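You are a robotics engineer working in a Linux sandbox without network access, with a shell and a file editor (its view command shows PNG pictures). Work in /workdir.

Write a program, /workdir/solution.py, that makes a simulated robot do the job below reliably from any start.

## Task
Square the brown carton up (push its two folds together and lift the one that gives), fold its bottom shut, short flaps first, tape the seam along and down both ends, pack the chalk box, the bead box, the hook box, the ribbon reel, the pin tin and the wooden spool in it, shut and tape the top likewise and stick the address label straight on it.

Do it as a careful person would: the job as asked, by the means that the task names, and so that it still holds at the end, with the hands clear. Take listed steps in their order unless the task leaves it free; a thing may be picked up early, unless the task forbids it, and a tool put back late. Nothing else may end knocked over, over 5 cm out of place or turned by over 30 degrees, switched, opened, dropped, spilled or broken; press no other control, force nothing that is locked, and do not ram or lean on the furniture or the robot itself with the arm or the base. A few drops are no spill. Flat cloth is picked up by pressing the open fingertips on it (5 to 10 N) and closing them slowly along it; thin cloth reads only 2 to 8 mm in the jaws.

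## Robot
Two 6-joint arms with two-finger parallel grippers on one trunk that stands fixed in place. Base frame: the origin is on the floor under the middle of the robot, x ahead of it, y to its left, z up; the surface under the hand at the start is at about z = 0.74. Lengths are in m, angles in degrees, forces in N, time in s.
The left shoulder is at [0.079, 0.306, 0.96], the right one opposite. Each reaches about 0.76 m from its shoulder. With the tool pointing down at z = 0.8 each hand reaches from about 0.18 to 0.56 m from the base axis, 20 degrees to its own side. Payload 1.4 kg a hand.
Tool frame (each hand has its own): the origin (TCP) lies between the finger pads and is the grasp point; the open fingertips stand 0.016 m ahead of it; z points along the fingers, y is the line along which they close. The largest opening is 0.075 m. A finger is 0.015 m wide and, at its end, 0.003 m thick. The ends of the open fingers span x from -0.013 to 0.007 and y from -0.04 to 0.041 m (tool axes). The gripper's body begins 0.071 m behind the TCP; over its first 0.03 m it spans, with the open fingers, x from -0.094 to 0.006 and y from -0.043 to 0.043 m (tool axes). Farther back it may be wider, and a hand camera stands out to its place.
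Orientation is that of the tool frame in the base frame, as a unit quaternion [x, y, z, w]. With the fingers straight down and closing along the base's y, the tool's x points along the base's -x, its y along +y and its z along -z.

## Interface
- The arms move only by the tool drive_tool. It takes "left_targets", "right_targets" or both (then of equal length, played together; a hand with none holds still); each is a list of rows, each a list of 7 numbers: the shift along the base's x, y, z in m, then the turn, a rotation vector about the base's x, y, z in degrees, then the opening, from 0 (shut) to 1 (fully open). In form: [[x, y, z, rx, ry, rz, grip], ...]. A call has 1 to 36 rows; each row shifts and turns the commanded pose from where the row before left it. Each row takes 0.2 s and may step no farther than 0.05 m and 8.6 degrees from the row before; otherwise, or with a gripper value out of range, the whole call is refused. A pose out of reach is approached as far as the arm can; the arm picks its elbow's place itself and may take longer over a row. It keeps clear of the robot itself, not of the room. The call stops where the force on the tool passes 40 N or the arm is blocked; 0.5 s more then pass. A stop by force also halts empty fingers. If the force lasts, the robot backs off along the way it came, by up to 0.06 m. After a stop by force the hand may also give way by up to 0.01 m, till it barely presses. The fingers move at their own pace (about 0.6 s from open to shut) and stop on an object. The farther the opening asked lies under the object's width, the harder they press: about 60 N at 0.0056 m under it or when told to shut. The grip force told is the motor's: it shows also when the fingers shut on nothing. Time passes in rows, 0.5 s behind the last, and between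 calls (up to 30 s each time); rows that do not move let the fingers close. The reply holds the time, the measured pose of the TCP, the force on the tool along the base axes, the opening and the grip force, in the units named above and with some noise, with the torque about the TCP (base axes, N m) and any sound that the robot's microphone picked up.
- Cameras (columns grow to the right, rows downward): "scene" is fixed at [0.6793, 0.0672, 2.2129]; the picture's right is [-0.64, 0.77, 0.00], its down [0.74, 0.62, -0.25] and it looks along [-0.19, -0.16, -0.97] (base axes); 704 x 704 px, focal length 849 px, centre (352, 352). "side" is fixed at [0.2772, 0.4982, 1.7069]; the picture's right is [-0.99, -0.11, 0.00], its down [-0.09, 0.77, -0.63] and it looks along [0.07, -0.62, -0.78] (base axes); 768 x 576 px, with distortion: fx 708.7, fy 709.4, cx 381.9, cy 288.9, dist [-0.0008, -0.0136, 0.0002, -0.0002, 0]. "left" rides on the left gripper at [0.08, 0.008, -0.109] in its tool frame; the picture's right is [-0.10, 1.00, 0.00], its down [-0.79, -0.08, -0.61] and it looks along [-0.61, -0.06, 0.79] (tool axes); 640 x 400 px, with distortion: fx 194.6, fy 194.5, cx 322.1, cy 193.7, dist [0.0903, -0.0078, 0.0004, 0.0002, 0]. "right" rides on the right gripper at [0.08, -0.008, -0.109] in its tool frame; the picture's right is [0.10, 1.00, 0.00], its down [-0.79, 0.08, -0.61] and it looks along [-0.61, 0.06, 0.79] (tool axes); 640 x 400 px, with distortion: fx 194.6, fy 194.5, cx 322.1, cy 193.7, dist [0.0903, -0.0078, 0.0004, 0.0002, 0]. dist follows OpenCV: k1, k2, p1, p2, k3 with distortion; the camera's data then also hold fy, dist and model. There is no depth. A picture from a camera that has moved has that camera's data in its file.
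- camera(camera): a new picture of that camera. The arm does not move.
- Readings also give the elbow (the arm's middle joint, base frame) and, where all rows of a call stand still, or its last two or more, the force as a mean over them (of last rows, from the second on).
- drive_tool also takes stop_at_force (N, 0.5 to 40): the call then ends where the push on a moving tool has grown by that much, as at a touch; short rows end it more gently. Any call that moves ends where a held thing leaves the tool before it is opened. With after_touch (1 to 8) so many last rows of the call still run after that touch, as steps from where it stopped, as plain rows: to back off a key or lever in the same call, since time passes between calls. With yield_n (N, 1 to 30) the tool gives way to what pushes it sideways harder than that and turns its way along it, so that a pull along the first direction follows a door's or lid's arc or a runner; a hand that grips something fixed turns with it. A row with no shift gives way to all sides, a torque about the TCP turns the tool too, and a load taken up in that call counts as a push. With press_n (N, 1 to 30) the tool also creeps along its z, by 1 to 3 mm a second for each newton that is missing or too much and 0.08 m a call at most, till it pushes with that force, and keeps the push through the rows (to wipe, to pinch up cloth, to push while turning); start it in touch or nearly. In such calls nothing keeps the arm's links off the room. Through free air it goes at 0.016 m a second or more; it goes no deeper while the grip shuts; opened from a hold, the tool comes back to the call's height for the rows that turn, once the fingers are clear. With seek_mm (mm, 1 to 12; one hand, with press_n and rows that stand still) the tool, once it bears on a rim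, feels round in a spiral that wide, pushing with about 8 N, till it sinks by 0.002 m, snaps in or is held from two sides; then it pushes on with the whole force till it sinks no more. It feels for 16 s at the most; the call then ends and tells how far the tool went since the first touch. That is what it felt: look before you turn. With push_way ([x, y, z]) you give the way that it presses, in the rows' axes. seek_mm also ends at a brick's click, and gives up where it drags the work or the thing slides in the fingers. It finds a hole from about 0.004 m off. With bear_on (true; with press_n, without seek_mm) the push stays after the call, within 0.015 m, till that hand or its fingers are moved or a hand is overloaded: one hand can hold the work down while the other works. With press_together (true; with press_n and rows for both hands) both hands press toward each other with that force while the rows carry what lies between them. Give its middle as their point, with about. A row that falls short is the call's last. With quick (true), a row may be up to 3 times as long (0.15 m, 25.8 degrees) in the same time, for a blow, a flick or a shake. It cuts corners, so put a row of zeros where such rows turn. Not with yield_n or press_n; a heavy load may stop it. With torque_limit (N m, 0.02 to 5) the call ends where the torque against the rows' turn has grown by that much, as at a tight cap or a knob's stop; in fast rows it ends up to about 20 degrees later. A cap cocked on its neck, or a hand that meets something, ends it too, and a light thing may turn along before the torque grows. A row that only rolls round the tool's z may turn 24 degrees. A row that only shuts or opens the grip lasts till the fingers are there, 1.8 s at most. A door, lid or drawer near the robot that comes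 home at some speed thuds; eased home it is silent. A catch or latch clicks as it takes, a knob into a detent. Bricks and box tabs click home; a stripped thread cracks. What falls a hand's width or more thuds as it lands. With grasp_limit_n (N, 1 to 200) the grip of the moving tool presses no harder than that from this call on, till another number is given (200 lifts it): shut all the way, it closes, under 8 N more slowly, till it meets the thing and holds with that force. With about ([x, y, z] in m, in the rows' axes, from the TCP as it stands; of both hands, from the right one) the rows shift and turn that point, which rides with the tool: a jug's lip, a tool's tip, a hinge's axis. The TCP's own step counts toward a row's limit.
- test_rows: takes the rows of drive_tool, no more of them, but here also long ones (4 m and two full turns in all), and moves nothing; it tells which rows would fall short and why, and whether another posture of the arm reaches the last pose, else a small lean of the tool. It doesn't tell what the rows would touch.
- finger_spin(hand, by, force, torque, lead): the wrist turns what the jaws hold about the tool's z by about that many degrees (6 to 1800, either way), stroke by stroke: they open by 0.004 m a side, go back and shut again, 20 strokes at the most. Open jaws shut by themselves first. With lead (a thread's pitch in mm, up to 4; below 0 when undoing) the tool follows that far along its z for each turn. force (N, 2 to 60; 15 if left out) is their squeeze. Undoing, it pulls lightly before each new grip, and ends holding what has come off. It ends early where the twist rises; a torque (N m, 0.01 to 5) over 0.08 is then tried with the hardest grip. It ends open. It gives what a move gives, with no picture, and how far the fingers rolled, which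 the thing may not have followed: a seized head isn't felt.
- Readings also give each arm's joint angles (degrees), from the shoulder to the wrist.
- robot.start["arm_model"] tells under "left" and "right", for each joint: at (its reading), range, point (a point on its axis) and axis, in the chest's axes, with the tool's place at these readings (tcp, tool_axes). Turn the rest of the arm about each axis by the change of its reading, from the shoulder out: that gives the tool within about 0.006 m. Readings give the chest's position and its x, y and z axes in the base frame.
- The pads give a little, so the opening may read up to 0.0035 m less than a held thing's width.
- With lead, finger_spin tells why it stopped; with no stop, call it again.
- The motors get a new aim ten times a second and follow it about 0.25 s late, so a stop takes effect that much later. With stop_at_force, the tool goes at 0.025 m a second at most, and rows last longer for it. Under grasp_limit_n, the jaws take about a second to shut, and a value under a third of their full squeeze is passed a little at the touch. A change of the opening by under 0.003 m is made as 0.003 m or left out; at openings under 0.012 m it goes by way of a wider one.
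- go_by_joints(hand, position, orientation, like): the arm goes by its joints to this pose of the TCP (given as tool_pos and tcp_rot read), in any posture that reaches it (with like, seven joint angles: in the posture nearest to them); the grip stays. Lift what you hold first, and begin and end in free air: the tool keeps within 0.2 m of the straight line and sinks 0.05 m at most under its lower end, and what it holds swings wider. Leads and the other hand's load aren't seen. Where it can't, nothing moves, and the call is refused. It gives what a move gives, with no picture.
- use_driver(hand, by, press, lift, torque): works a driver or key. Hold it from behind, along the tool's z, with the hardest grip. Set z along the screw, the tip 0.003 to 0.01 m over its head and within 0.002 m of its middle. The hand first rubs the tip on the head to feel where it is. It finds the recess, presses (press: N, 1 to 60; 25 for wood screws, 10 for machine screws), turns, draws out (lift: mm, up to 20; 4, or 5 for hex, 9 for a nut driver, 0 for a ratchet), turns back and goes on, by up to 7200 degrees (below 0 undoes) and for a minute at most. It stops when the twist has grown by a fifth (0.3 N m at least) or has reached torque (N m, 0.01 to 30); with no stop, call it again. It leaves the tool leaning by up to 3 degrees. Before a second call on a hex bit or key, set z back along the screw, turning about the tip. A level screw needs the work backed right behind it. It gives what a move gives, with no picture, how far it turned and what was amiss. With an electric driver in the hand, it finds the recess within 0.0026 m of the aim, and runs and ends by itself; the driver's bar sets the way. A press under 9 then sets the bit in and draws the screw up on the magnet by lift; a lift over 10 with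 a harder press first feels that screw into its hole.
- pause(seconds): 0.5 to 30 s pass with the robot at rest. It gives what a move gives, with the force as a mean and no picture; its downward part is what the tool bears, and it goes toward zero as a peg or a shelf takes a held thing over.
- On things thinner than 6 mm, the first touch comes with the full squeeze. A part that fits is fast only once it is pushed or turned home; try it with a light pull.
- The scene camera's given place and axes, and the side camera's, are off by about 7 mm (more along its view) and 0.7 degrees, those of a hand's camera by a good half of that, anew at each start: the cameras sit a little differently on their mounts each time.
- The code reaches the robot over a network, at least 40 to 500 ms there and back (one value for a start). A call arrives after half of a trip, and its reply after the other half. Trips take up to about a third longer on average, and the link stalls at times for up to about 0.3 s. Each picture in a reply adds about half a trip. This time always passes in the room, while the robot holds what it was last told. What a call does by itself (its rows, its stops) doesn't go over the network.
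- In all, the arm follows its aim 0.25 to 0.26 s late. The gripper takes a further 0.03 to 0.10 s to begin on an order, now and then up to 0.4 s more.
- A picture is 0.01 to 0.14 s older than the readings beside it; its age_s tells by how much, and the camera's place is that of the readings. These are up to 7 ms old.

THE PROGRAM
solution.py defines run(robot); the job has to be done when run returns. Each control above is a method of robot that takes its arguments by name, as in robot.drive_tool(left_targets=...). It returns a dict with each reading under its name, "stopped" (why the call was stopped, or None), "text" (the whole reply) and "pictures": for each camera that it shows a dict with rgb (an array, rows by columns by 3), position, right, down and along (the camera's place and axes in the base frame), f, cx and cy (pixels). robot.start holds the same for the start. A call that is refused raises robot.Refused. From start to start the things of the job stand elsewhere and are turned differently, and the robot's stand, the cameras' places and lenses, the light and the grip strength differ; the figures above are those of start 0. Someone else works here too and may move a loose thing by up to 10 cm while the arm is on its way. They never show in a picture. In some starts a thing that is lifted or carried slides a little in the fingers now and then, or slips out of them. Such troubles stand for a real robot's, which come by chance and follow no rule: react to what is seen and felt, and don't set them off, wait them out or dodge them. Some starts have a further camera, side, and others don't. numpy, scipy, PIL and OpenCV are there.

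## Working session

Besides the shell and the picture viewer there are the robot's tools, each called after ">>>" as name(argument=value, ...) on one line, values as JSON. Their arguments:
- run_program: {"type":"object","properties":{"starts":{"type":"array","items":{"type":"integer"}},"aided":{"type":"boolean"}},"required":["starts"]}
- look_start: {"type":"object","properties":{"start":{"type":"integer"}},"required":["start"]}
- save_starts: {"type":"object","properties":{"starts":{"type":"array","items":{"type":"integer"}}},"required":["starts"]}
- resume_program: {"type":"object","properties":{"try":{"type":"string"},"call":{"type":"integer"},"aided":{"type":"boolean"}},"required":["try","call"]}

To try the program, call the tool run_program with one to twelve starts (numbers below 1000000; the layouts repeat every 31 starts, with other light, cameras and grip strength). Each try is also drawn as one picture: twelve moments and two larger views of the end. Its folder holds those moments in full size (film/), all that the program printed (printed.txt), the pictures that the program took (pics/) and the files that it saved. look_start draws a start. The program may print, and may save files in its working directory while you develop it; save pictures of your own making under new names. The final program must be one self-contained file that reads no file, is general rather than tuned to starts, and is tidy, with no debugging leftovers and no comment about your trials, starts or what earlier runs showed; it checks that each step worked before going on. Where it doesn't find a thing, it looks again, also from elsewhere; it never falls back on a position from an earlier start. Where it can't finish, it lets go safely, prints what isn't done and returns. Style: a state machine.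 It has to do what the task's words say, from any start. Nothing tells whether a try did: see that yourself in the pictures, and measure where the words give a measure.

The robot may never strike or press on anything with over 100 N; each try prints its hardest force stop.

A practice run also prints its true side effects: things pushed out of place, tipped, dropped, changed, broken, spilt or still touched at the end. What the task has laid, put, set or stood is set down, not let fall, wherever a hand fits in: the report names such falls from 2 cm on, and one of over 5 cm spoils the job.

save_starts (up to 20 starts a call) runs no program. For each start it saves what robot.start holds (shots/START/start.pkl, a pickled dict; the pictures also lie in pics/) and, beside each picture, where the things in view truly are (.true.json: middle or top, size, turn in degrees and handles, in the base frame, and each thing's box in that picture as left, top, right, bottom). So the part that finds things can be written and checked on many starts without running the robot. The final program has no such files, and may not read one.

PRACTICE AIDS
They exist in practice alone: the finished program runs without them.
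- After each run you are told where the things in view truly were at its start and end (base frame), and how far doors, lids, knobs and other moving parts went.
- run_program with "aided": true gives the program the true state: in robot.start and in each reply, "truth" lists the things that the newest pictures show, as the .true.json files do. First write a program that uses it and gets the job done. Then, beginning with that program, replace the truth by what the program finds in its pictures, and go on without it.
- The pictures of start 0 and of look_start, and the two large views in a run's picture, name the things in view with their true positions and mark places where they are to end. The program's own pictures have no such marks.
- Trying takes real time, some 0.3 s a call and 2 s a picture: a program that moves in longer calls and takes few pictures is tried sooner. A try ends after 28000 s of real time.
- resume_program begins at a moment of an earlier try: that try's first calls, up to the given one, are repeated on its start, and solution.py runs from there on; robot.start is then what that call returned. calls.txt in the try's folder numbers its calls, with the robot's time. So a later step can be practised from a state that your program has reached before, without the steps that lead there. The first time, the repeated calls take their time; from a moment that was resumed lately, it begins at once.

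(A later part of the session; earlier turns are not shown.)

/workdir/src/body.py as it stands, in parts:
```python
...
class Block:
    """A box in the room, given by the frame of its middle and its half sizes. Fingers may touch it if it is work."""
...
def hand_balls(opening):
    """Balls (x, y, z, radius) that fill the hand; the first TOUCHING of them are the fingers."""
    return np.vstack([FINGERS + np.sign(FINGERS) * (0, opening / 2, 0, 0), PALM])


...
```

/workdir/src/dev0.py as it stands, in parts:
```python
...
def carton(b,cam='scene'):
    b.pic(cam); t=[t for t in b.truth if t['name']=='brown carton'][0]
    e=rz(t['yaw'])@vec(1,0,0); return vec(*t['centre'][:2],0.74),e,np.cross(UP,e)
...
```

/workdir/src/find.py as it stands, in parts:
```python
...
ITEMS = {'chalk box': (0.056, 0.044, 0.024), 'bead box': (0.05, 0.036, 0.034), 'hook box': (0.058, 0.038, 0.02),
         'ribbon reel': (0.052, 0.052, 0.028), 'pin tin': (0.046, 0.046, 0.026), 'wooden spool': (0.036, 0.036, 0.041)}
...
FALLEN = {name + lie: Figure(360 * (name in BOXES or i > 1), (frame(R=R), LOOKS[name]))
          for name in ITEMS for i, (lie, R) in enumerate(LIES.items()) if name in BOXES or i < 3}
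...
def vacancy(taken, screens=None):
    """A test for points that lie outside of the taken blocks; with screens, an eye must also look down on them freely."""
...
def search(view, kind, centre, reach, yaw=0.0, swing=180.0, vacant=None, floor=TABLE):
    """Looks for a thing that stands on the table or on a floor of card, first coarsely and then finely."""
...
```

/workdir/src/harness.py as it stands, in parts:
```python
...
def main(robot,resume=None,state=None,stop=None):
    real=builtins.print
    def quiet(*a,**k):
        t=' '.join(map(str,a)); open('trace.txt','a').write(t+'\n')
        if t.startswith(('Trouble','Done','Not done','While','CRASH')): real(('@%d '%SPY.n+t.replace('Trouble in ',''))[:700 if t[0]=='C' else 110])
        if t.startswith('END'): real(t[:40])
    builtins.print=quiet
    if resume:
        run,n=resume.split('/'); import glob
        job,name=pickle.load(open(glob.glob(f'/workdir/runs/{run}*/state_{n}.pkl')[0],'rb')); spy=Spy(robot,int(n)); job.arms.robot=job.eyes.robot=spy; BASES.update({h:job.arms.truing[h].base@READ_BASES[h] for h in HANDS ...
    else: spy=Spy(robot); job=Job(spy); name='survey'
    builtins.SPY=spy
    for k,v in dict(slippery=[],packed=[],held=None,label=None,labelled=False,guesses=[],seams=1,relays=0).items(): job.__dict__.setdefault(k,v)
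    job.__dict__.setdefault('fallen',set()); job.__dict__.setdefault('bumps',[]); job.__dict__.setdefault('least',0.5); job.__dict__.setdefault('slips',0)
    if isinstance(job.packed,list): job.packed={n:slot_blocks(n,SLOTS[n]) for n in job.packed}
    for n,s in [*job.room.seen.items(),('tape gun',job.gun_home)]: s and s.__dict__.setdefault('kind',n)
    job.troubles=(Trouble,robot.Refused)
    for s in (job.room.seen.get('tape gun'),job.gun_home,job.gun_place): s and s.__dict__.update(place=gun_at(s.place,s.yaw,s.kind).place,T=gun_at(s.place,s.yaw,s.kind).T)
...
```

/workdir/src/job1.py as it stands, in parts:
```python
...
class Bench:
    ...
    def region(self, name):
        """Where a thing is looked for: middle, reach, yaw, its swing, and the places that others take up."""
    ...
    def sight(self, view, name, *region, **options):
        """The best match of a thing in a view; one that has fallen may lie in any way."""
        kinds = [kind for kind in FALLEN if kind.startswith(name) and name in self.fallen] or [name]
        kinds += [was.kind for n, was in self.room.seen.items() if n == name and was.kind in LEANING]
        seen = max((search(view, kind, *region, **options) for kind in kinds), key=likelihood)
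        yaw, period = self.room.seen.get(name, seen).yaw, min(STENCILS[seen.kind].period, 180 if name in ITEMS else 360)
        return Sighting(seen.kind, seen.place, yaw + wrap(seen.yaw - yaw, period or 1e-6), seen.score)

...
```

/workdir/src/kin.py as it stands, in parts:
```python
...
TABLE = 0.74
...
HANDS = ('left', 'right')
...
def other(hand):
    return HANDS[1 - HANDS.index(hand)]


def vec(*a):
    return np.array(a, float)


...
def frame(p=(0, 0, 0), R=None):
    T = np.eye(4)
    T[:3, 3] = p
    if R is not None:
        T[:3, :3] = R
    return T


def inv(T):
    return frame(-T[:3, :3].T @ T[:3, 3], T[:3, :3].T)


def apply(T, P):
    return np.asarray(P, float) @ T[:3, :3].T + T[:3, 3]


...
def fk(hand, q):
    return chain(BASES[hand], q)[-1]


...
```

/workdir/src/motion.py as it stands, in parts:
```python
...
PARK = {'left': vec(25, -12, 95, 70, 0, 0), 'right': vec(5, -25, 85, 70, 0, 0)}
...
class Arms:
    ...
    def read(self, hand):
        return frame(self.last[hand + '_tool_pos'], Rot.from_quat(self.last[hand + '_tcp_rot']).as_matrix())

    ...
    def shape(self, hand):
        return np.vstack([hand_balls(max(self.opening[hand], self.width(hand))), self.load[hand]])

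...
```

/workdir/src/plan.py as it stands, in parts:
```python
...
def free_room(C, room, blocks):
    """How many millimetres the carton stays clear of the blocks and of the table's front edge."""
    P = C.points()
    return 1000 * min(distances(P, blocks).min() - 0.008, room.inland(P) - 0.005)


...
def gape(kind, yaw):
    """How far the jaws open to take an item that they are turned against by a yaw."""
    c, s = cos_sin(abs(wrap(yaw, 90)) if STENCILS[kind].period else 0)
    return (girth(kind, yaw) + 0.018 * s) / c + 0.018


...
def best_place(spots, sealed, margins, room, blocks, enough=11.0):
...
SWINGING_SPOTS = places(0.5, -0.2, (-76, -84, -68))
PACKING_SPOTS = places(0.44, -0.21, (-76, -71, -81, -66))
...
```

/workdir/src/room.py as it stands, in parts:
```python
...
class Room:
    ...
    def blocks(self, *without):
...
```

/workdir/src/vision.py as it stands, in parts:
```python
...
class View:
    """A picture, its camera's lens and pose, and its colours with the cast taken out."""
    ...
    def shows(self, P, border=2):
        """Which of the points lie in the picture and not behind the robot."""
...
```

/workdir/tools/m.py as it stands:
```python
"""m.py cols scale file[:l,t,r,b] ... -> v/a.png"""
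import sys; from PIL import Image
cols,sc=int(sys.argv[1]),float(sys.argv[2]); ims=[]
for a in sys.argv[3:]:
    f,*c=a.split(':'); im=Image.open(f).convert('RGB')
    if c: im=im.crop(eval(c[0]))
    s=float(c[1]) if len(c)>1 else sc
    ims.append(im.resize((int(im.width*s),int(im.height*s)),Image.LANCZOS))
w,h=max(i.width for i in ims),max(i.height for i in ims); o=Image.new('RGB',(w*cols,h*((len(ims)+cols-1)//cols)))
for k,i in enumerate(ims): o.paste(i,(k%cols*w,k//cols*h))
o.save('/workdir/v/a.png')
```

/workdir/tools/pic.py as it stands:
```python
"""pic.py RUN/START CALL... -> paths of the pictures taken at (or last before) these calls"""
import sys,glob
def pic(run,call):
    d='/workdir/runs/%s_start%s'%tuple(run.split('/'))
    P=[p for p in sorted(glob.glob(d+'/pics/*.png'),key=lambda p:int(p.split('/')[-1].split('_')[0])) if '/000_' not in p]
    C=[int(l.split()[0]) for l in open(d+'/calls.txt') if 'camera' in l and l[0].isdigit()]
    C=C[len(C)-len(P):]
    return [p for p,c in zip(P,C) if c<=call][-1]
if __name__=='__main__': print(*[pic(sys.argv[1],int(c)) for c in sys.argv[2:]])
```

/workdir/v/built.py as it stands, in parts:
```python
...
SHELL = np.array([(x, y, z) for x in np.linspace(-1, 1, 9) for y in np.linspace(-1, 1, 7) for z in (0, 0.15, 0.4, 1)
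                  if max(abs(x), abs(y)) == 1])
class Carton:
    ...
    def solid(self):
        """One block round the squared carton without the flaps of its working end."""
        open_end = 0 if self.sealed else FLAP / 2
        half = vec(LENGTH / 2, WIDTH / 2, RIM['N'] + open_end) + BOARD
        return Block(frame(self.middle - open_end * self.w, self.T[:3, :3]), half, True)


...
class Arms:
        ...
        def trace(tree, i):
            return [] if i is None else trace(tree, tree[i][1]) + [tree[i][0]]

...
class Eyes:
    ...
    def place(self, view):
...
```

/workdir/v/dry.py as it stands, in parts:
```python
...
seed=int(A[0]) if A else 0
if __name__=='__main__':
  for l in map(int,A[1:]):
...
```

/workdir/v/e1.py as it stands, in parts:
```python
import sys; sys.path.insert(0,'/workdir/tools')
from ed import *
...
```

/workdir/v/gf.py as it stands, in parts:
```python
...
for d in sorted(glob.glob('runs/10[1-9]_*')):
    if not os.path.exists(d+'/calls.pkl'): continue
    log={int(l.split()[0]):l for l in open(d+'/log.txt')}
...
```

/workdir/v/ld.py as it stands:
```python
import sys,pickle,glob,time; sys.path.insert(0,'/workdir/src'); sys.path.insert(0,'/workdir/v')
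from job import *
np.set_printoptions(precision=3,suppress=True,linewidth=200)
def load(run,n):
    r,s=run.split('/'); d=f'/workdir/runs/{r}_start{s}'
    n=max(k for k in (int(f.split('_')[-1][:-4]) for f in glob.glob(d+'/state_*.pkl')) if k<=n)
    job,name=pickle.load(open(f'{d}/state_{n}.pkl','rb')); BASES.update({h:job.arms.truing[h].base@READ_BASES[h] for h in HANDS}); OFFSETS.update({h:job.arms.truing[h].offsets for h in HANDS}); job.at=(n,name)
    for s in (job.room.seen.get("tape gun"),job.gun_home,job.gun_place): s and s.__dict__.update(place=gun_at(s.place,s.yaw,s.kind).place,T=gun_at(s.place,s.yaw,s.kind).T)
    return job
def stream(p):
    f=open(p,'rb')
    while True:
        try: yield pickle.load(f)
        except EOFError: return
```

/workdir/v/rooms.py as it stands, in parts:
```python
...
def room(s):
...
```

```bash
cd /workdir && cat > v/t156.py <<'EOF'
from ld import *
j=load('122/156',353); C=j.carton; room=j.room; print(C.middle,C.yaw,room.bench[:3,3]); print({n:(s.place[:2].round(3).tolist(),round(s.yaw)) for n,s in room.seen.items()},j.gun_home.place,j.gun_home.yaw)
def go(tag,blocks):
    m,end=best_place(PACKING_SPOTS,True,packing_margins,room,blocks)
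    f=functools.partial(swinging_margins,start=C,end=end)
    m2,g=best_place(SWINGING_SPOTS,False,f,room,blocks)
    print(tag,'end',round(m),end.middle,end.yaw,'swing',round(m2),g.middle,g.yaw,round(free_room(g,room,blocks)),np.round(list(f(g,blocks))))
go('all',room.blocks()); go('no gun',room.blocks('tape gun')); go('no items',room.blocks(*ITEMS)); go('no label',room.blocks('label'))
EOF
cd v && python3 t156.py; cd ..; grep -n "^def swung" -A32 src/plan.py | cut -c1-170
```

```text
[ 0.518 -0.262  0.866] -50.999228573589136 [ 0.347 -0.784  0.74 ]
{'rod block': ([0.633, 0.19], -4), 'sheet': ([0.834, -0.335], -2), 'label': ([0.738, 0.014], -92), 'chalk box': ([0.403, -0.031], -67), 'bead box': ([0.479, -0.031], 52), 'ribbon reel': ([0.404, 0.104], 0), 'pin tin': ([0.553, 0.05], 0), 'wooden spool': ([0.415, -0.146], 0), 'hook box': ([0.45, 0.04], 60), 'tape gun': ([0.432, -0.619], 30)} [ 0.472 -0.659  0.769] 9.206126067478957
all end 11 [ 0.547 -0.183  0.794] -76.0 swing -116 [ 0.5   -0.2    0.866] -76.0 -11 [ -13. -116.   24.   24.]
no gun end 11 [ 0.547 -0.183  0.794] -76.0 swing -116 [ 0.5   -0.2    0.866] -76.0 -11 [ -13. -116.   24.   24.]
no items end 11 [ 0.5   -0.21   0.794] -76.0 swing 13 [ 0.5   -0.2    0.866] -76.0 24 [128.  13.  24.  24.]
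no label end 11 [ 0.547 -0.183  0.794] -76.0 swing -116 [ 0.5   -0.2    0.866] -76.0 -11 [ -13. -116.   24.   24.]
207:def swung(C, angle):
208-    return C.but(shifted(about(ends(C, PIVOT)['left'], turn(C.e, -angle)) @ C.T, SWING_HEIGHT * UP))
209-
210-
211-def turned_over(C):
212-    """The lying carton that a standing one swings into. Its open end is now the one that is worked on."""
213-    T = swung(C, 90).T @ frame(WIDTH * heading(C.skew), rx(180))
214-    return Carton(shifted(T, (TABLE + BOARD - T[2, 3]) * UP - 0.05 * C.f), 180 - C.skew, sealed=True)
215-
216-
217-def plan_swing(C, blocks, tried=()):
218-    around = blocks + [Block(frame(C.middle, rz(C.yaw)), (END, 0.17, 0.2), True)]
219-    stations = [(ends(C, np.add(PIVOT, (ahead, 0)), *place), around) for ahead, *place in ((0, 0, 0), (0.045, 0, SWING_HEIGHT), (0, 0.02, 0))]
220-    return plan_clamp(stations, [option for option in BITING if option not in tried], 8)
221-
222-
223-def bent(C, k, T, angle):
224-    """Where a hand that holds a flap comes to be when the flap is bent inward by an angle."""
225-    p, n, _ = C.hinge(k)
226-    return about(p, turn(cross(UP, n), angle)) @ T
227-
228-
229-BEND, PRESS, DEPTH = {'L': 48, 'R': 48, 'N': 88, 'F': 88}, 128, 0.034
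230-
231-
232-def flap_hold(C, k, hand, lean, along, s):
233-    """The hand on an upright flap: from above near its middle, from the side near its end."""
234-    p, n, t = C.hinge(k)
235-    if along < 0.09:
236-        return frame(p + 0.063 * UP - BOARD / 2 * n + along * t, axes(turn(n, lean) @ -UP, s * n))
237-    return frame(p + 0.06 * UP - BOARD / 2 * n - along * SIDE[hand] * t, axes(heading(azimuth(SIDE[hand] * t), lean), s * n))
238-
239-
```

```bash
cd /workdir && grep -n "spool" runs/122_start156/trace.txt | head -12 | cut -c1-120; echo; grep -h "review " runs/1[012][0-9]_*/trace.txt 2>/dev/null | awk '{n=NF; for(i=1;i<=NF;i++) if($i ~ /^[-0-9]/){s=$i; break}; if (s>0.6) print}' | cut -c1-70 | awk '{printf "%s;", $0}' | sed 's/    review//g; s/  */ /g' | cut -c1-2500
```

```text
5:  see@27 wooden spool scene 0.50 [-1 -8] 0
6:  see@28 wooden spool scene 0.50 [-1 -8] 0
7:  see@30 wooden spool right 0.61 [-26 -28] 0
13:  see@44 wooden spool scene 0.23 [-15 -17] 0
14:  see@44 wooden spool scene 0.50 [-1 -8] 0
15:    review wooden spool 0.5004 [0.0248 0.0192 0.    ]
62:  see@127 wooden spool scene 0.23 [-15 -17] 0
63:  see@127 wooden spool scene 0.61 [-272 -279] 0
64:    review wooden spool 0.6115 [-0.246  -0.2512  0.    ]
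206:Not done: packing the chalk box, packing the bead box, packing the hook box, packing the ribbon reel, packing the pi

 hook box 0.8434 [0.0383 0.0974 0. ]; wooden spool 0.7435 [-0.0173 -0.0013 0. ]; tape gun 0.8069 [ 0.06 -0.045 0. ]; bead box 0.7773 [-0.0128 0.0328 0. ]; bead box 0.8479 [-0.0008 0.0292 0. ]; chalk box 0.826 [ 0.0205 -0.0739 0. ]; chalk box 0.8295 [ 0.0445 -0.0445 0. ]; wooden spool 0.8137 [-0.0512 0.0248 0. ]; ribbon reel 0.8751 [0.0572 0.04 0. ]; bead box 0.8145 [ 0.0368 -0.004 0. ]; hook box 0.8197 [ 0.0689 -0.0191 0. ]; pin tin 0.7661 [-0.0552 -0.046 0. ]; chalk box 0.8018 [-0.0451 0.0586 0. ]; ribbon reel 0.867 [-0.0312 -0.0848 0. ]; wooden spool 0.8033 [0. 0.024 0. ]; wooden spool 0.8346 [ 0.0672 -0.048 0. ]; hook box 0.8374 [0.0477 0.055 0. ]; wooden spool 0.6115 [-0.246 -0.2512 0. ]; wooden spool 0.6158 [0.1532 0.0096 0. ]; wooden spool 0.6474 [0.1968 0.0832 0. ]; wooden spool 0.8141 [-0.3 -0.1336 0. ]; wooden spool 0.7963 [0.002 0.0252 0. ]; bead box 0.8302 [-0.0052 -0.0872 0. ]; wooden spool 0.8168 [ 0.0408 -0.0908 0. ]; wooden spool 0.7569 [0.0028 0.0208 0. ]; wooden spool 0.7567 [-0.012 0.02 0. ];
```

```bash
cd /workdir && grep -l "review wooden spool 0.8141" runs/1[012][0-9]_*/trace.txt; grep -h -B2 "review wooden spool 0.8141" runs/1[012][0-9]_*/trace.txt | cut -c1-100; python3 tools/m.py 3 1.0 $(for p in $(python3 tools/pic.py 122/156 44 127); do echo $p:100,100,600,520; done) $(python3 tools/pic.py 122/157 632):100,100,600,520
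```

```text
runs/122_start157/trace.txt
  see@397 pin tin scene 0.67 [-1  0] 0
  see@397 wooden spool scene -0.06 [302 139] 0
    review wooden spool 0.8141 [-0.3    -0.1336  0.    ]
```

View /workdir/v/a.png

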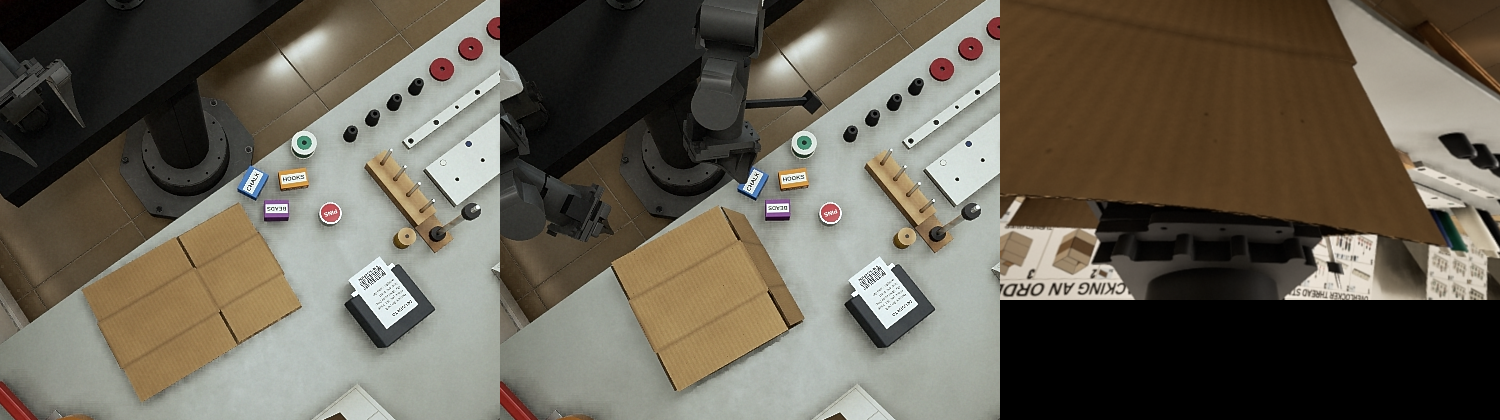

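```bash
cd /workdir && sed -n '/^def search(/,/^def search_/p' src/find.py | head -40; cat > v/t156.py <<'EOF'
from ld import *
import json; from PIL import Image; sys.path.insert(0,'/workdir/tools'); from pic import pic
def view(p):
    c=json.load(open(p.replace('.png','.json'))); c['rgb']=np.array(Image.open(p).convert('RGB')); c.setdefault('f',c.get('fx')); return View(c)
if __name__=='__main__':
    j=load('122/156',44); v=view(pic('122/156',44)); j.eyes.place(v)
    for c in ((0.687,0.133),):
        for r in (0.002,0.01,0.03,0.1): s=search(v,'wooden spool',vec(*c,TABLE),r); print(r,s.place,s.score)
    s=j.sight(v,'wooden spool',*j.region('wooden spool')); print(s.place,s.score,apply(inv(j.room.bench),vec(.687,.133,.76)),j.region('wooden spool')[-1](np.array([[.687,.133,.76]]),v.T[:3,3]))
EOF
cd v; python3 t156.py
```

```text
def search(view, kind, centre, reach, yaw=0.0, swing=180.0, vacant=None, floor=TABLE):
    """Looks for a thing that stands on the table or on a floor of card, first coarsely and then finely."""
    stencil, ground = STENCILS[kind], GREY if floor == TABLE else BROWN
    centre, swing = vec(centre[0], centre[1], floor + stencil.height), min(swing, stencil.period / 2)
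    cell = float(np.clip(stencil.radius / 16, 0.003 if kind in FALLEN else 0.002, 0.005))
    step = min(15.0, math.degrees(4 * cell / stencil.radius))
    rough = match(view, kind, centre, reach, yaw + np.arange(-swing, swing + 0.1, step), cell, ground, vacant)
    turns = np.linspace(-0.7 * step, 0.7 * step, 11) if stencil.period else [0.0]
    return match(view, kind, rough.place, 3 * cell, rough.yaw + np.array(turns), cell / 2.5, ground)


def search_leaning(view, centre, reach):Traceback (most recent call last):
  File "/workdir/v/t156.py", line 6, in <module>
    j=load('122/156',44); v=view(pic('122/156',44)); j.eyes.place(v)
                                                     ~~~~~~~~~~~~^^^
  File "/workdir/src/eyes.py", line 41, in place
    tools = {h: self.arms.truing[h].true(view.reads[h]) for h in HANDS}
                                         ^^^^^^^^^^
AttributeError: 'View' object has no attribute 'reads'. Did you mean: 'read'?
```

```bash
cd /workdir && sed -n '22,52p' src/eyes.py; sed -n '/^def match(/,/^def vacancy/p' src/find.py; sed -i 's/j.eyes.place(v)/v.reads={h:j.arms.read(h) for h in HANDS}; v.camera="scene"; j.eyes.place(v)/' v/t156.py; cd v; python3 t156.py
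```

```text
class Eyes:
    """Takes pictures and places them in the true frame."""

    def __init__(self, robot, arms):
        self.robot, self.arms = robot, arms
        self.mount, self.scene_move, self.scene_eye, self.doubt = {}, np.eye(4), None, 6.0

    def look(self, camera, at_load=False):
        view = View(self.robot.camera(camera=camera)['pictures'][camera])
        view.camera, view.given = camera, view.T
        view.reads = {h: self.arms.read(h) for h in HANDS}
        view.shapes = {h: hand_balls(self.arms.width(h)) if at_load else self.arms.shape(h) for h in HANDS}
        if camera in HANDS:
            self.mount.setdefault(camera, inv(view.reads[camera]) @ view.T)
            view.reads[camera] = view.T @ inv(self.mount[camera])
            view.shapes[camera] = hand_balls(self.arms.width(camera))[:-4]
        return self.place(view)

    def place(self, view):
        tools = {h: self.arms.truing[h].true(view.reads[h]) for h in HANDS}
        view.hidden = np.vstack([arm_balls(h, reach(h, tools[h]), view.shapes[h]) for h in HANDS])
        if view.camera in HANDS:
            view.tool = tools[view.camera]
            view.T = view.tool @ self.arms.truing[view.camera].mount @ self.mount[view.camera]
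            view.pivot, view.spread = view.tool[:3, 3], self.doubt * vec(0.003, 0.003, 0.003, 0.6, 0.6, 0.6)
        else:
            view.T = self.scene_move @ view.given
            view.pivot, view.spread = vec(0.45, -0.2, TABLE), vec(0.002, 0.002, 0.004, 0.3, 0.3, 0.25)
            self.scene_eye = view.T[:3, 3]
        return view

def match(view, kind, centre, reach, yaws, cell, ground, vacant=None):
    """The best match of a stencil in the level plane through the centre, within a reach along x and y.

    If given, vacant tells at which points the thing can be."""
    stencil = STENCILS[kind]
    m = math.ceil((stencil.radius + stencil.border) / cell)
    nx, ny = (np.ceil(np.broadcast_to(reach, 2) / cell).astype(int) + m)
    xy = cell * np.stack(np.mgrid[-nx:nx + 1, -ny:ny + 1], axis=-1)
    P = centre + np.dstack([xy, 0 * xy[..., 0]])
    coarse = P[1::3, 1::3].reshape(-1, 3)
    shown, free = (cv2.resize(mask.reshape(P[1::3, 1::3, 0].shape).astype(np.float32), P.shape[1::-1])
                   for mask in (view.shows(coarse), vacant(coarse, view.T[:3, 3]) if vacant else np.ones(len(coarse))))
    seen = tone(view.read(cv2.merge([view.light, view.warm, view.green]), view.pixels(P))) * shown[..., None]
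    planes, ignored = [*cv2.split(seen), (seen * seen).sum(axis=2)], np.float32((0.97, 0.75, 0.75))
    best, places, free = Sighting(kind, centre, 0.0, -1.0), P[m:-m, m:-m], free[m:-m, m:-m]
    edges = kind in FALLEN and grain(seen, cell) * cv2.erode(shown, None, iterations=2)[..., None]
    for yaw in yaws:
        R = rz(yaw)
        tones, weights = stencil.paint(xy[nx - m:nx + m + 1, ny - m:ny + m + 1] @ R[:2, :2], cell, (view.T[:3, 3] - centre) @ R, ground)
        tones, weights = tones.astype(np.float32), (weights / weights.sum()).astype(np.float32)
        pattern = (tones - ignored * (tones * weights[..., None]).sum(axis=(0, 1))) * weights[..., None]
        sums = np.dstack([cv2.matchTemplate(plane, weights, cv2.TM_CCORR) for plane in planes])
        own, power = (pattern * tones).sum(), np.maximum(sums[..., 3] - sums[..., :3] ** 2 @ ignored, 0)
        score = cv2.matchTemplate(seen, pattern, cv2.TM_CCORR) / np.sqrt(own * (power + 0.1 * own))
        if kind in FALLEN:
            lines = grain(tones, cell)
            score = 0.5 * score + 0.6 * cv2.matchTemplate(edges, lines, cv2.TM_CCORR) / (lines * lines).sum()
        score *= free
        i, j = np.unravel_index(score.argmax(), score.shape)
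        if score[i, j] > best.score:
            best = Sighting(kind, places[i, j], float(yaw), float(score[i, j]))
    return best


def vacancy(taken, screens=None):Traceback (most recent call last):
  File "/workdir/v/t156.py", line 6, in <module>
    j=load('122/156',44); v=view(pic('122/156',44)); v.reads={h:j.arms.read(h) for h in HANDS}; v.camera="scene"; j.eyes.place(v)
                                                                                                                  ~~~~~~~~~~~~^^^
  File "/workdir/src/eyes.py", line 42, in place
    view.hidden = np.vstack([arm_balls(h, reach(h, tools[h]), view.shapes[h]) for h in HANDS])
                                                              ^^^^^^^^^^^
AttributeError: 'View' object has no attribute 'shapes'
```

```bash
cd /workdir && sed -i 's/v.camera="scene";/v.camera="scene"; v.shapes={h:j.arms.shape(h) for h in HANDS};/' v/t156.py; cd v; python3 t156.py; cd ..; grep -n "wooden spool" src/find.py | cut -c1-220; sed -n '/^class Stencil/,/^class /p' src/find.py | head -48; python3 tools/m.py 1 6 $(python3 tools/pic.py 122/156 44):470,305,545,370
```

```text
113:         'ribbon reel': (0.052, 0.052, 0.028), 'pin tin': (0.046, 0.046, 0.026), 'wooden spool': (0.036, 0.036, 0.041)}
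116:          'wooden spool': ([(0.004, DARK)], [(0.004, DARK)], YELLOW, WOOD)}
class Stencil:
    """What the top of a thing looks like.

    A part is its middle, its radius or half sizes and its colour; later parts cover earlier ones.
    The ground is expected in a border round them. The look repeats after the period, in degrees.
    A top with a slope rises along its x."""

    def __init__(self, height, period, border, *parts, slope=0):
        self.height, self.period, self.border, self.parts, self.slope = height, period, border, parts, slope
        self.radius = max(np.linalg.norm(np.abs(p) + h) if np.ndim(h) else np.linalg.norm(p) + h for p, h, _ in parts)

    def outside(self, xy):
        """For each part, how far outside of it the points lie."""
        return [(np.abs(xy - p) - h).max(axis=-1) if np.ndim(h) else np.linalg.norm(xy - p, axis=-1) - h
                for p, h, _ in self.parts]

    def coat(self, xy, cell, tones):
        """The tones at points of the top, laid over others."""
        for d, (_, _, colour) in zip(self.outside(xy), self.parts):
            tones = tones + (tone(colour) - tones) * ramp(-d, -cell, cell)[..., None]
        return tones

    def paint(self, xy, cell, eye, ground):
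        """Tones and weights at points of the level plane as seen from the eye. The thing's sides have no weight."""
        eye, points = eye @ ry(-self.slope), xy @ ry(-self.slope)[:2]
        xy = (eye + (points - eye) * eye[2] / (eye[2] - points[..., 2:]))[..., :2]
        foot = eye[:2] * self.height / max(eye[2], 0.05)
        d = np.min(self.outside(xy), axis=0)
        sides = np.min([self.outside(xy - s * foot) for s in (0.25, 0.5, 0.75, 1)], axis=(0, 1))
        weights = np.maximum(ramp(-d, -cell, 0), 0.5 * ramp(self.border - d, 0, cell) * ramp(sides, -cell, 0))
        return self.coat(xy, cell, tone(ground)), weights


class Solid:Traceback (most recent call last):
  File "/workdir/v/t156.py", line 6, in <module>
    j=load('122/156',44); v=view(pic('122/156',44)); v.reads={h:j.arms.read(h) for h in HANDS}; v.camera="scene"; v.shapes={h:j.arms.shape(h) for h in HANDS}; j.eyes.place(v)
                                                                                                                                                               ~~~~~~~~~~~~^^^
  File "/workdir/src/eyes.py", line 48, in place
    view.T = self.scene_move @ view.given
                               ^^^^^^^^^^
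AttributeError: 'View' object has no attribute 'given'. Did you mean: 'green'?
```

View /workdir/v/a.png

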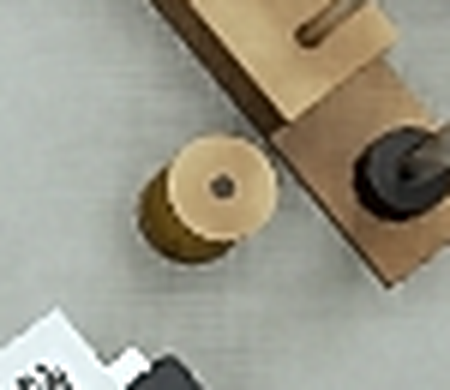

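```bash
cd /workdir && sed -n '112,150p' src/find.py | cut -c1-200; cat > v/spool.py <<'EOF'
from ld import *
import json,re; from PIL import Image; sys.path.insert(0,'/workdir/tools'); from pic import pic
def view(j,p):
    c=json.load(open(p.replace('.png','.json'))); c['rgb']=np.array(Image.open(p).convert('RGB')); c.setdefault('f',c.get('fx')); v=View(c)
    v.reads={h:j.arms.read(h) for h in HANDS}; v.camera="scene"; v.shapes={h:j.arms.shape(h) for h in HANDS}; v.given=v.T; return j.eyes.place(v)
def cases(pat,states='make_room|stand|turn_round'):
    for d in sorted(glob.glob('/workdir/runs/'+pat)):
        run=d.split('/')[-1].replace('_start','/'); ns={}
        for s,n in re.findall(r'== (%s) call (\d+)'%states,open(d+'/trace.txt').read()): ns.setdefault(s,int(n))
        T={n:{t['name']:t for t in r['truth']} for n,k,kw,r in stream(d+'/calls.pkl') if k=='camera' and kw['camera']=='scene' and r.get('truth')}
        for s,n in ns.items():
            m=min([k for k in T if k>n],default=None); yield run,n,m,T.get(m)
if __name__=='__main__':
    for n,k,kw,r in stream('/workdir/runs/122_start156/calls.pkl'):
        if n>44: break
    print(n,k,kw.keys(),list(r)[:30]); print(open('/workdir/src/harness.py').read()[:10])
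    j=load('122/156',44); v=view(j,pic('122/156',44))
    for kind in ['wooden spool']+[k for k in FALLEN if k.startswith('wooden')]: s=search(v,kind,vec(.687,.133,TABLE),0.01); print(kind,s.place,s.score)
EOF
cd v; python3 spool.py | cut -c1-300
```

```text
ITEMS = {'chalk box': (0.056, 0.044, 0.024), 'bead box': (0.05, 0.036, 0.034), 'hook box': (0.058, 0.038, 0.02),
         'ribbon reel': (0.052, 0.052, 0.028), 'pin tin': (0.046, 0.046, 0.026), 'wooden spool': (0.036, 0.036, 0.041)}
BOXES = {'chalk box': BLUE, 'bead box': PURPLE, 'hook box': ORANGE}
ROUNDS = {'ribbon reel': ([(0.0145, GREEN), (0.0045, DARK)], [], RIBBON, WHITE), 'pin tin': ([(0.0195, RED)], [], PRINTED, WHITE),
          'wooden spool': ([(0.004, DARK)], [(0.004, DARK)], YELLOW, WOOD)}
LOOKS = {name: box_looks(size, BOXES[name], PRINTED) if name in BOXES else round_looks(size, *ROUNDS[name]) for name, size in ITEMS.items()}

# The tape gun's x runs along its handle and its z along the roll's axle. Its parts: handle, roll, roller, tape and side plate.
GUN_PARTS = [(frame((0.007, 0, 0)), box_looks((0.13, 0.0215, 0.032), RED)),
             (frame((0.128, 0.026, 0)), round_looks((0.104, 0.104, 0.05), [(0.036, RED)], [(0.036, RED)], ORANGE, ORANGE)),
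             (frame((0.232, -0.035, 0)), round_looks((0.028, 0.028, 0.052), [], [], ORANGE, DARK)),
             (frame((0.197, 0, 0), rz(-62)), box_looks((0.09, 0.002, 0.048), ORANGE)),
             (frame((0.108, 0.011, -0.028)), box_looks((0.104, 0.066, 0.002), STEEL)),
             (frame((0.185, -0.005, -0.028), rz(-27)), box_looks((0.1, 0.036, 0.002), STEEL))]
# Its roll and pitch in each of the ways in which it can rest on the table, and in which it can lean on something.
GUN_RESTS = {'tape gun': (0, 0), 'tape gun on its roll': (-90, 21), 'tape gun on its roller': (90, 8), 'tape gun upside down': (-180, 0)}
LEANING = {'leaning gun %d %d' % lie: lie for lie in itertools.product(range(-180, 180, 15), range(-72, 73, 8))}
GUN_LIES = {kind: frame(R=ry(-pitch) @ rx(roll)) for kind, (roll, pitch) in (GUN_RESTS | LEANING).items()}

LIES = {' upright': np.eye(3), ' upside down': rx(180), ' on its side': rx(90), ' on its other side': rx(-90), ' on its end': ry(90)}
FALLEN = {name + lie: Figure(360 * (name in BOXES or i > 1), (frame(R=R), LOOKS[name]))
          for name in ITEMS for i, (lie, R) in enumerate(LIES.items()) if name in BOXES or i < 3}
FALLEN |= {kind: Figure(360, *[(lie @ T, solid) for T, solid in GUN_PARTS]) for kind, lie in GUN_LIES.items()}
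SIZES = ITEMS | {kind: figure.size for kind, figure in FALLEN.items()}
STENCILS = {
    **FALLEN, **{name: LOOKS[name].top for name in ITEMS},
    'label': Stencil(0.075, 360, 0.008, ((0, 0.029), (0.058, 0.054), DARK), ((0, 0), (0.038, 0.057), WHITE),
                     ((0, -0.034), (0.026, 0.01), GREY)),
    'stuck label': Stencil(0, 360, 0.012, ((0, 0), (0.057, 0.038), WHITE), ((-0.033, 0), (0.013, 0.028), GREY)),
    'rod block': Stencil(0.028, 180, 0.02, ((0, 0), (0.115, 0.025), BROWN)),
    'sheet': Stencil(0.003, 360, 0.02, ((0.05, 0), (0.05, 0.205), PRINTED), ((0.052, 0.1), (0.026, 0.038), BROWN),
                     ((0.047, -0.1), (0.036, 0.05), BROWN), ((0.03, -0.1), (0.018, 0.027), PRINTED), slope=58),
    'flat carton': Stencil(0.008, 180, 0.025, ((0, 0), (0.185, 0.125), BROWN))}


def alike(kind, other_kind):
    """Whether a thing takes up the same room when it lies in either way."""
    return np.allclose(SIZES.get(kind, 0), SIZES.get(other_kind, 0), atol=0.003)

46 drive_tool dict_keys(['left_targets']) ['stopped', 'time_s', 'left_tool_pos', 'left_tcp_rot', 'left_force', 'left_torque', 'left_grip_width', 'left_grasp_force', 'left_joint angles', 'left_elbow', 'right_tool_pos', 'right_tcp_rot', 'right_force', 'right_torque', 'right_grip_width', 'right_grasp_f
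"""dev har
wooden spool [0.686 0.133 0.781] 0.613722562789917
wooden spool upright [0.686 0.133 0.76 ] 0.9524683952331543
wooden spool upside down [0.686 0.133 0.76 ] 0.9524683952331543
wooden spool on its side [0.687 0.132 0.758] 0.5720076560974121
```

```bash
cd /workdir && python3 - <<'EOF'
s=open('v/spool.py').read()
s=s[:s.index('def cases')]+'''R=collections.defaultdict(list)
for d in sorted(glob.glob('/workdir/runs/122_*')+glob.glob('/workdir/runs/113_*')+glob.glob('/workdir/runs/111_*')):
    run=d.split('/')[-1].replace('_start','/'); ns={}
    if run in('122/157','122/156'): continue
    for s,n in re.findall(r'== (make_room|stand|fold_long|turn_round) call (\\d+)',open(d+'/trace.txt').read()): ns.setdefault(s,int(n))
    for s,n in ns.items():
        j=load(run,n); p=next((p for k in range(1,5) if (p:=pic(run,n+k))!=pic(run,n)),'')
        if 'scene' not in p: continue
        v=view(j,p)
        if s=='make_room': v.hidden=v.hidden[:1]
        for name in ('wooden spool','pin tin','ribbon reel'):
            was=j.room.seen[name]; reg=j.region(name); eye=v.T[:3,3]; scr=vacancy([Block(frame(was.place),vec(.04,.04,.06))],j.carton.blocks()+[j.carton.solid()]*(j.carton.skew>55))
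            P=was.place+0.03*SHELL[SHELL[:,2]==0][::3]; vis=v.shows(P).all() and vacancy([Block(frame((9,9,9)),vec(1,1,1))],j.carton.blocks())(P,eye).all()
            for kind in (name,name+' upright'):
                if vis: R[kind,'true'].append(search(v,kind,was.place,0.004).score)
                R[kind,'phantom'].append(search(v,kind,*reg[:4],lambda P,e:reg[4](P,e)&(np.linalg.norm((P-was.place)[:,:2],axis=1)>.045)).score)
                R[kind,'screened'].append(search(v,kind,*reg[:4],lambda P,e:reg[4](P,e)&scr(P,e)).score)
for k,x in R.items(): x=np.sort(x); print(k,len(x),np.round(x[:8] if k[1]=='true' else x[-8:],2),round(np.median(x),2))
'''
open('v/spool.py','w').write(s)
EOF
cd v; time python3 spool.py
```

```text
Traceback (most recent call last):
  File "/workdir/v/spool.py", line 17, in <module>
    was=j.room.seen[name]; reg=j.region(name); eye=v.T[:3,3]; scr=vacancy([Block(frame(was.place),vec(.04,.04,.06))],j.carton.blocks()+[j.carton.solid()]*(j.carton.skew>55))
                                                                                                                                       ~~~~~~~~~~~~~~~~~~^^~~~~~~~~~~~~~~~~~
TypeError: can't multiply sequence by non-int of type 'numpy.bool'

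real	0m0.367s
user	0m0.516s
sys	0m0.036s
```

```bash
cd /workdir/v && sed -i 's/\*(j.carton.skew>55)/*int(j.carton.skew>55)/' spool.py && time python3 spool.py
```

```text
('wooden spool', 'true') 92 [0.33 0.34 0.35 0.65 0.66 0.7  0.7  0.7 ] 0.79
('wooden spool', 'phantom') 124 [0.64 0.64 0.65 0.65 0.66 0.66 0.67 0.68] 0.58
('wooden spool', 'screened') 124 [0.56 0.57 0.57 0.57 0.58 0.58 0.58 0.58] 0.44
('wooden spool upright', 'true') 92 [0.37 0.39 0.51 0.57 0.57 0.57 0.57 0.87] 0.97
('wooden spool upright', 'phantom') 124 [0.45 0.46 0.46 0.46 0.46 0.46 0.46 0.53] 0.37
('wooden spool upright', 'screened') 124 [0.37 0.39 0.4  0.4  0.4  0.4  0.42 0.53] 0.25
('pin tin', 'true') 95 [-0.01  0.02  0.02  0.02  0.03  0.03  0.03  0.03] 0.72
('pin tin', 'phantom') 124 [0.38 0.38 0.38 0.4  0.41 0.41 0.41 0.41] 0.32
('pin tin', 'screened') 124 [0.38 0.38 0.38 0.38 0.41 0.41 0.41 0.41] 0.27
('pin tin upright', 'true') 95 [0.43 0.43 0.44 0.45 0.46 0.46 0.47 0.48] 0.94
('pin tin upright', 'phantom') 124 [0.37 0.37 0.4  0.41 0.41 0.41 0.6  0.62] 0.29
('pin tin upright', 'screened') 124 [0.37 0.41 0.41 0.41 0.41 0.47 0.6  0.62] 0.2
('ribbon reel', 'true') 92 [0.72 0.8  0.8  0.8  0.8  0.86 0.86 0.86] 0.9
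('ribbon reel', 'phantom') 124 [0.39 0.39 0.4  0.4  0.4  0.41 0.41 0.42] 0.28
('ribbon reel', 'screened') 124 [0.39 0.39 0.4  0.4  0.4  0.41 0.41 0.42] 0.28
('ribbon reel upright', 'true') 92 [0.78 0.82 0.86 0.87 0.87 0.87 0.87 0.87] 0.91
('ribbon reel upright', 'phantom') 124 [0.22 0.22 0.22 0.23 0.23 0.23 0.24 0.24] 0.17
('ribbon reel upright', 'screened') 124 [0.22 0.22 0.22 0.23 0.23 0.23 0.24 0.24] 0.17
real	1m9.758s
user	2m1.034s
sys	0m0.587s
```

```bash
cd /workdir/v && grep -n "see@" ../src/*.py | cut -c1-260; cat > spool2.py <<'EOF'
from ld import *
import json,re; from PIL import Image; sys.path.insert(0,'/workdir/tools'); from pic import pic
def view(j,p,cam,w):
    c=json.load(open(p.replace('.png','.json'))); c['rgb']=np.array(Image.open(p).convert('RGB')); c.setdefault('f',c.get('fx')); v=View(c)
    v.reads={h:j.arms.read(h) for h in HANDS}; v.camera=cam; v.shapes={h:hand_balls(w)[:-4] for h in HANDS}; v.given=v.T
    if cam in HANDS: v.reads[cam]=v.T@inv(j.eyes.mount[cam]); v.reads[other(cam)]=fk(other(cam),PARK[other(cam)])
    return j.eyes.place(v)
R=collections.defaultdict(list)
for d in sorted(glob.glob('/workdir/runs/122_*')+glob.glob('/workdir/runs/113_*')+glob.glob('/workdir/runs/111_*')):
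    run=d.split('/')[-1].replace('_start','/')
    for n,name,cam,sc,e in re.findall(r'see@(\d+) (\w+ \w+) (left|right) ([\d.]+) \[(.*?)\]',open(d+'/trace.txt').read()):
        n=int(n); e=np.array(e.split(),float)
        if name not in ITEMS or np.abs(e).max()>15 or n<35: continue
        j=load(run,n)
        if name not in j.room.seen or j.room.seen[name].kind!=name: continue
        was=j.room.seen[name]; v=view(j,pic(run,n),cam,gape(name,0))
        a,b=[search(v,k,was.place,0.03) for k in (name,name+' upright')]
        if abs(a.score-float(sc))<0.08: R[name].append([a.score,b.score,*e,*(e+1000*(b.place-a.place)[:2])])
for k,x in R.items(): x=np.array(x); print(k,len(x),'top',np.sort(x[:,0])[:5].round(2),'fig',np.sort(x[:,1])[:5].round(2),'err top',np.percentile(np.hypot(*x[:,2:4].T),[50,90,100]).round(1),'fig',np.percentile(np.hypot(*x[:,4:6].T),[50,90,100]).round(1))
EOF
python3 spool2.py
```

```text
../src/harness.py:83:        elif S.score<0.7 and name!='rod block' or view.camera!='scene' or (t and np.abs(e).max()>5 and name!='rod block'): print('  see@%d'%spy.n,name,view.camera,'%.2f'%S.score,e,t and STENCILS[name].period and round(wrap(S.yaw-t['yaw'],S
chalk box 65 top [0.79 0.8  0.8  0.81 0.81] fig [0.94 0.95 0.96 0.96 0.96] err top [2.  3.6 5.1] fig [1.7 3.4 5.8]
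bead box 65 top [0.71 0.74 0.74 0.76 0.76] fig [0.89 0.94 0.95 0.95 0.95] err top [ 2.2  5.8 11.7] fig [ 2.   5.3 11.7]
hook box 66 top [0.8  0.81 0.82 0.82 0.82] fig [0.97 0.97 0.98 0.99 0.99] err top [2.  4.1 6. ] fig [1.8 4.  5.2]
ribbon reel 52 top [0.8  0.82 0.83 0.84 0.84] fig [0.83 0.87 0.88 0.9  0.92] err top [1.7 3.2 9.4] fig [1.6 3.3 8.2]
pin tin 59 top [0.26 0.3  0.38 0.42 0.42] fig [0.59 0.62 0.66 0.67 0.7 ] err top [ 1.4  4.1 17. ] fig [1.6 3.6 5.4]
wooden spool 56 top [0.61 0.67 0.69 0.7  0.71] fig [0.34 0.88 0.89 0.9  0.9 ] err top [2.  3.9 5.4] fig [ 2.1  3.8 31.8]
```

```bash
cd /workdir; wc -l src/*.py; grep -n "upright" src/*.py | head -40; grep -n "SHELL\|\.points(" src/*.py
```

```text
   119 src/body.py
    77 src/calib.py
    74 src/carton.py
    33 src/dev.py
   109 src/dev0.py
    90 src/eyes.py
   265 src/find.py
    92 src/harness.py
   326 src/job.py
   197 src/job1.py
   274 src/job2.py
   159 src/job3.py
   130 src/job4.py
    88 src/job5.py
   231 src/kin.py
   253 src/motion.py
   831 src/plan.py
    73 src/room.py
   265 src/vision.py
    24 src/x_drop.py
  3710 total
src/find.py:131:LIES = {' upright': np.eye(3), ' upside down': rx(180), ' on its side': rx(90), ' on its other side': rx(-90), ' on its end': ry(90)}
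src/job.py:41:        C = upright(*PACKING_SPOTS[0], True)
src/job2.py:135:        self.carton = upright(self.carton.middle + 0.015 * leaning.f, self.carton.yaw, C.sealed, **C.flaps)
src/plan.py:11:def upright(middle, yaw, sealed, **flaps):
src/plan.py:27:    standing_here = upright(C.middle, C.yaw, C.sealed).but(skew=C.skew)
src/plan.py:109:    yield plan_raising(C.but(skew=72), upright((0.39, -0.19), -78, False), [])[0] + 2
src/plan.py:233:    """The hand on an upright flap: from above near its middle, from the side near its end."""
src/plan.py:761:        C = upright(*spot, sealed)
src/plan.py:766:    return margin, upright(*spot, sealed)
src/carton.py:12:SHELL = np.array([(x, y, z) for x in np.linspace(-1, 1, 9) for y in np.linspace(-1, 1, 7) for z in (0, 0.15, 0.4, 1)
src/carton.py:65:        along, across, up = SHELL.T
src/job1.py:145:            P = np.array([vec(*b.T[:2, 3], was.place[2]) + d for b in self.room.shapes(name) for d in 0.025 * SHELL[SHELL[:, 2] == 0][::3]])
src/plan.py:33:    P = C.points()
src/plan.py:107:    yield 1000 * min(distances(C.but(skew=a).points(), blocks).min() for a in (135, 2)) + 3
src/plan.py:165:            yield 1000 * distances(c.points(), blocks).min()
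src/plan.py:591:        return np.vstack([apply(b.T, SHELL[SHELL[:, 2] == 0] * b.half * share) * (1, 1, 0) + (TABLE + 0.01) * UP
src/plan.py:780:    yield 1000 * min(distances(c.points(), blocks).min() for c in (swung(C, 30), swung(C, 60), turned_over(C))) - 10
```

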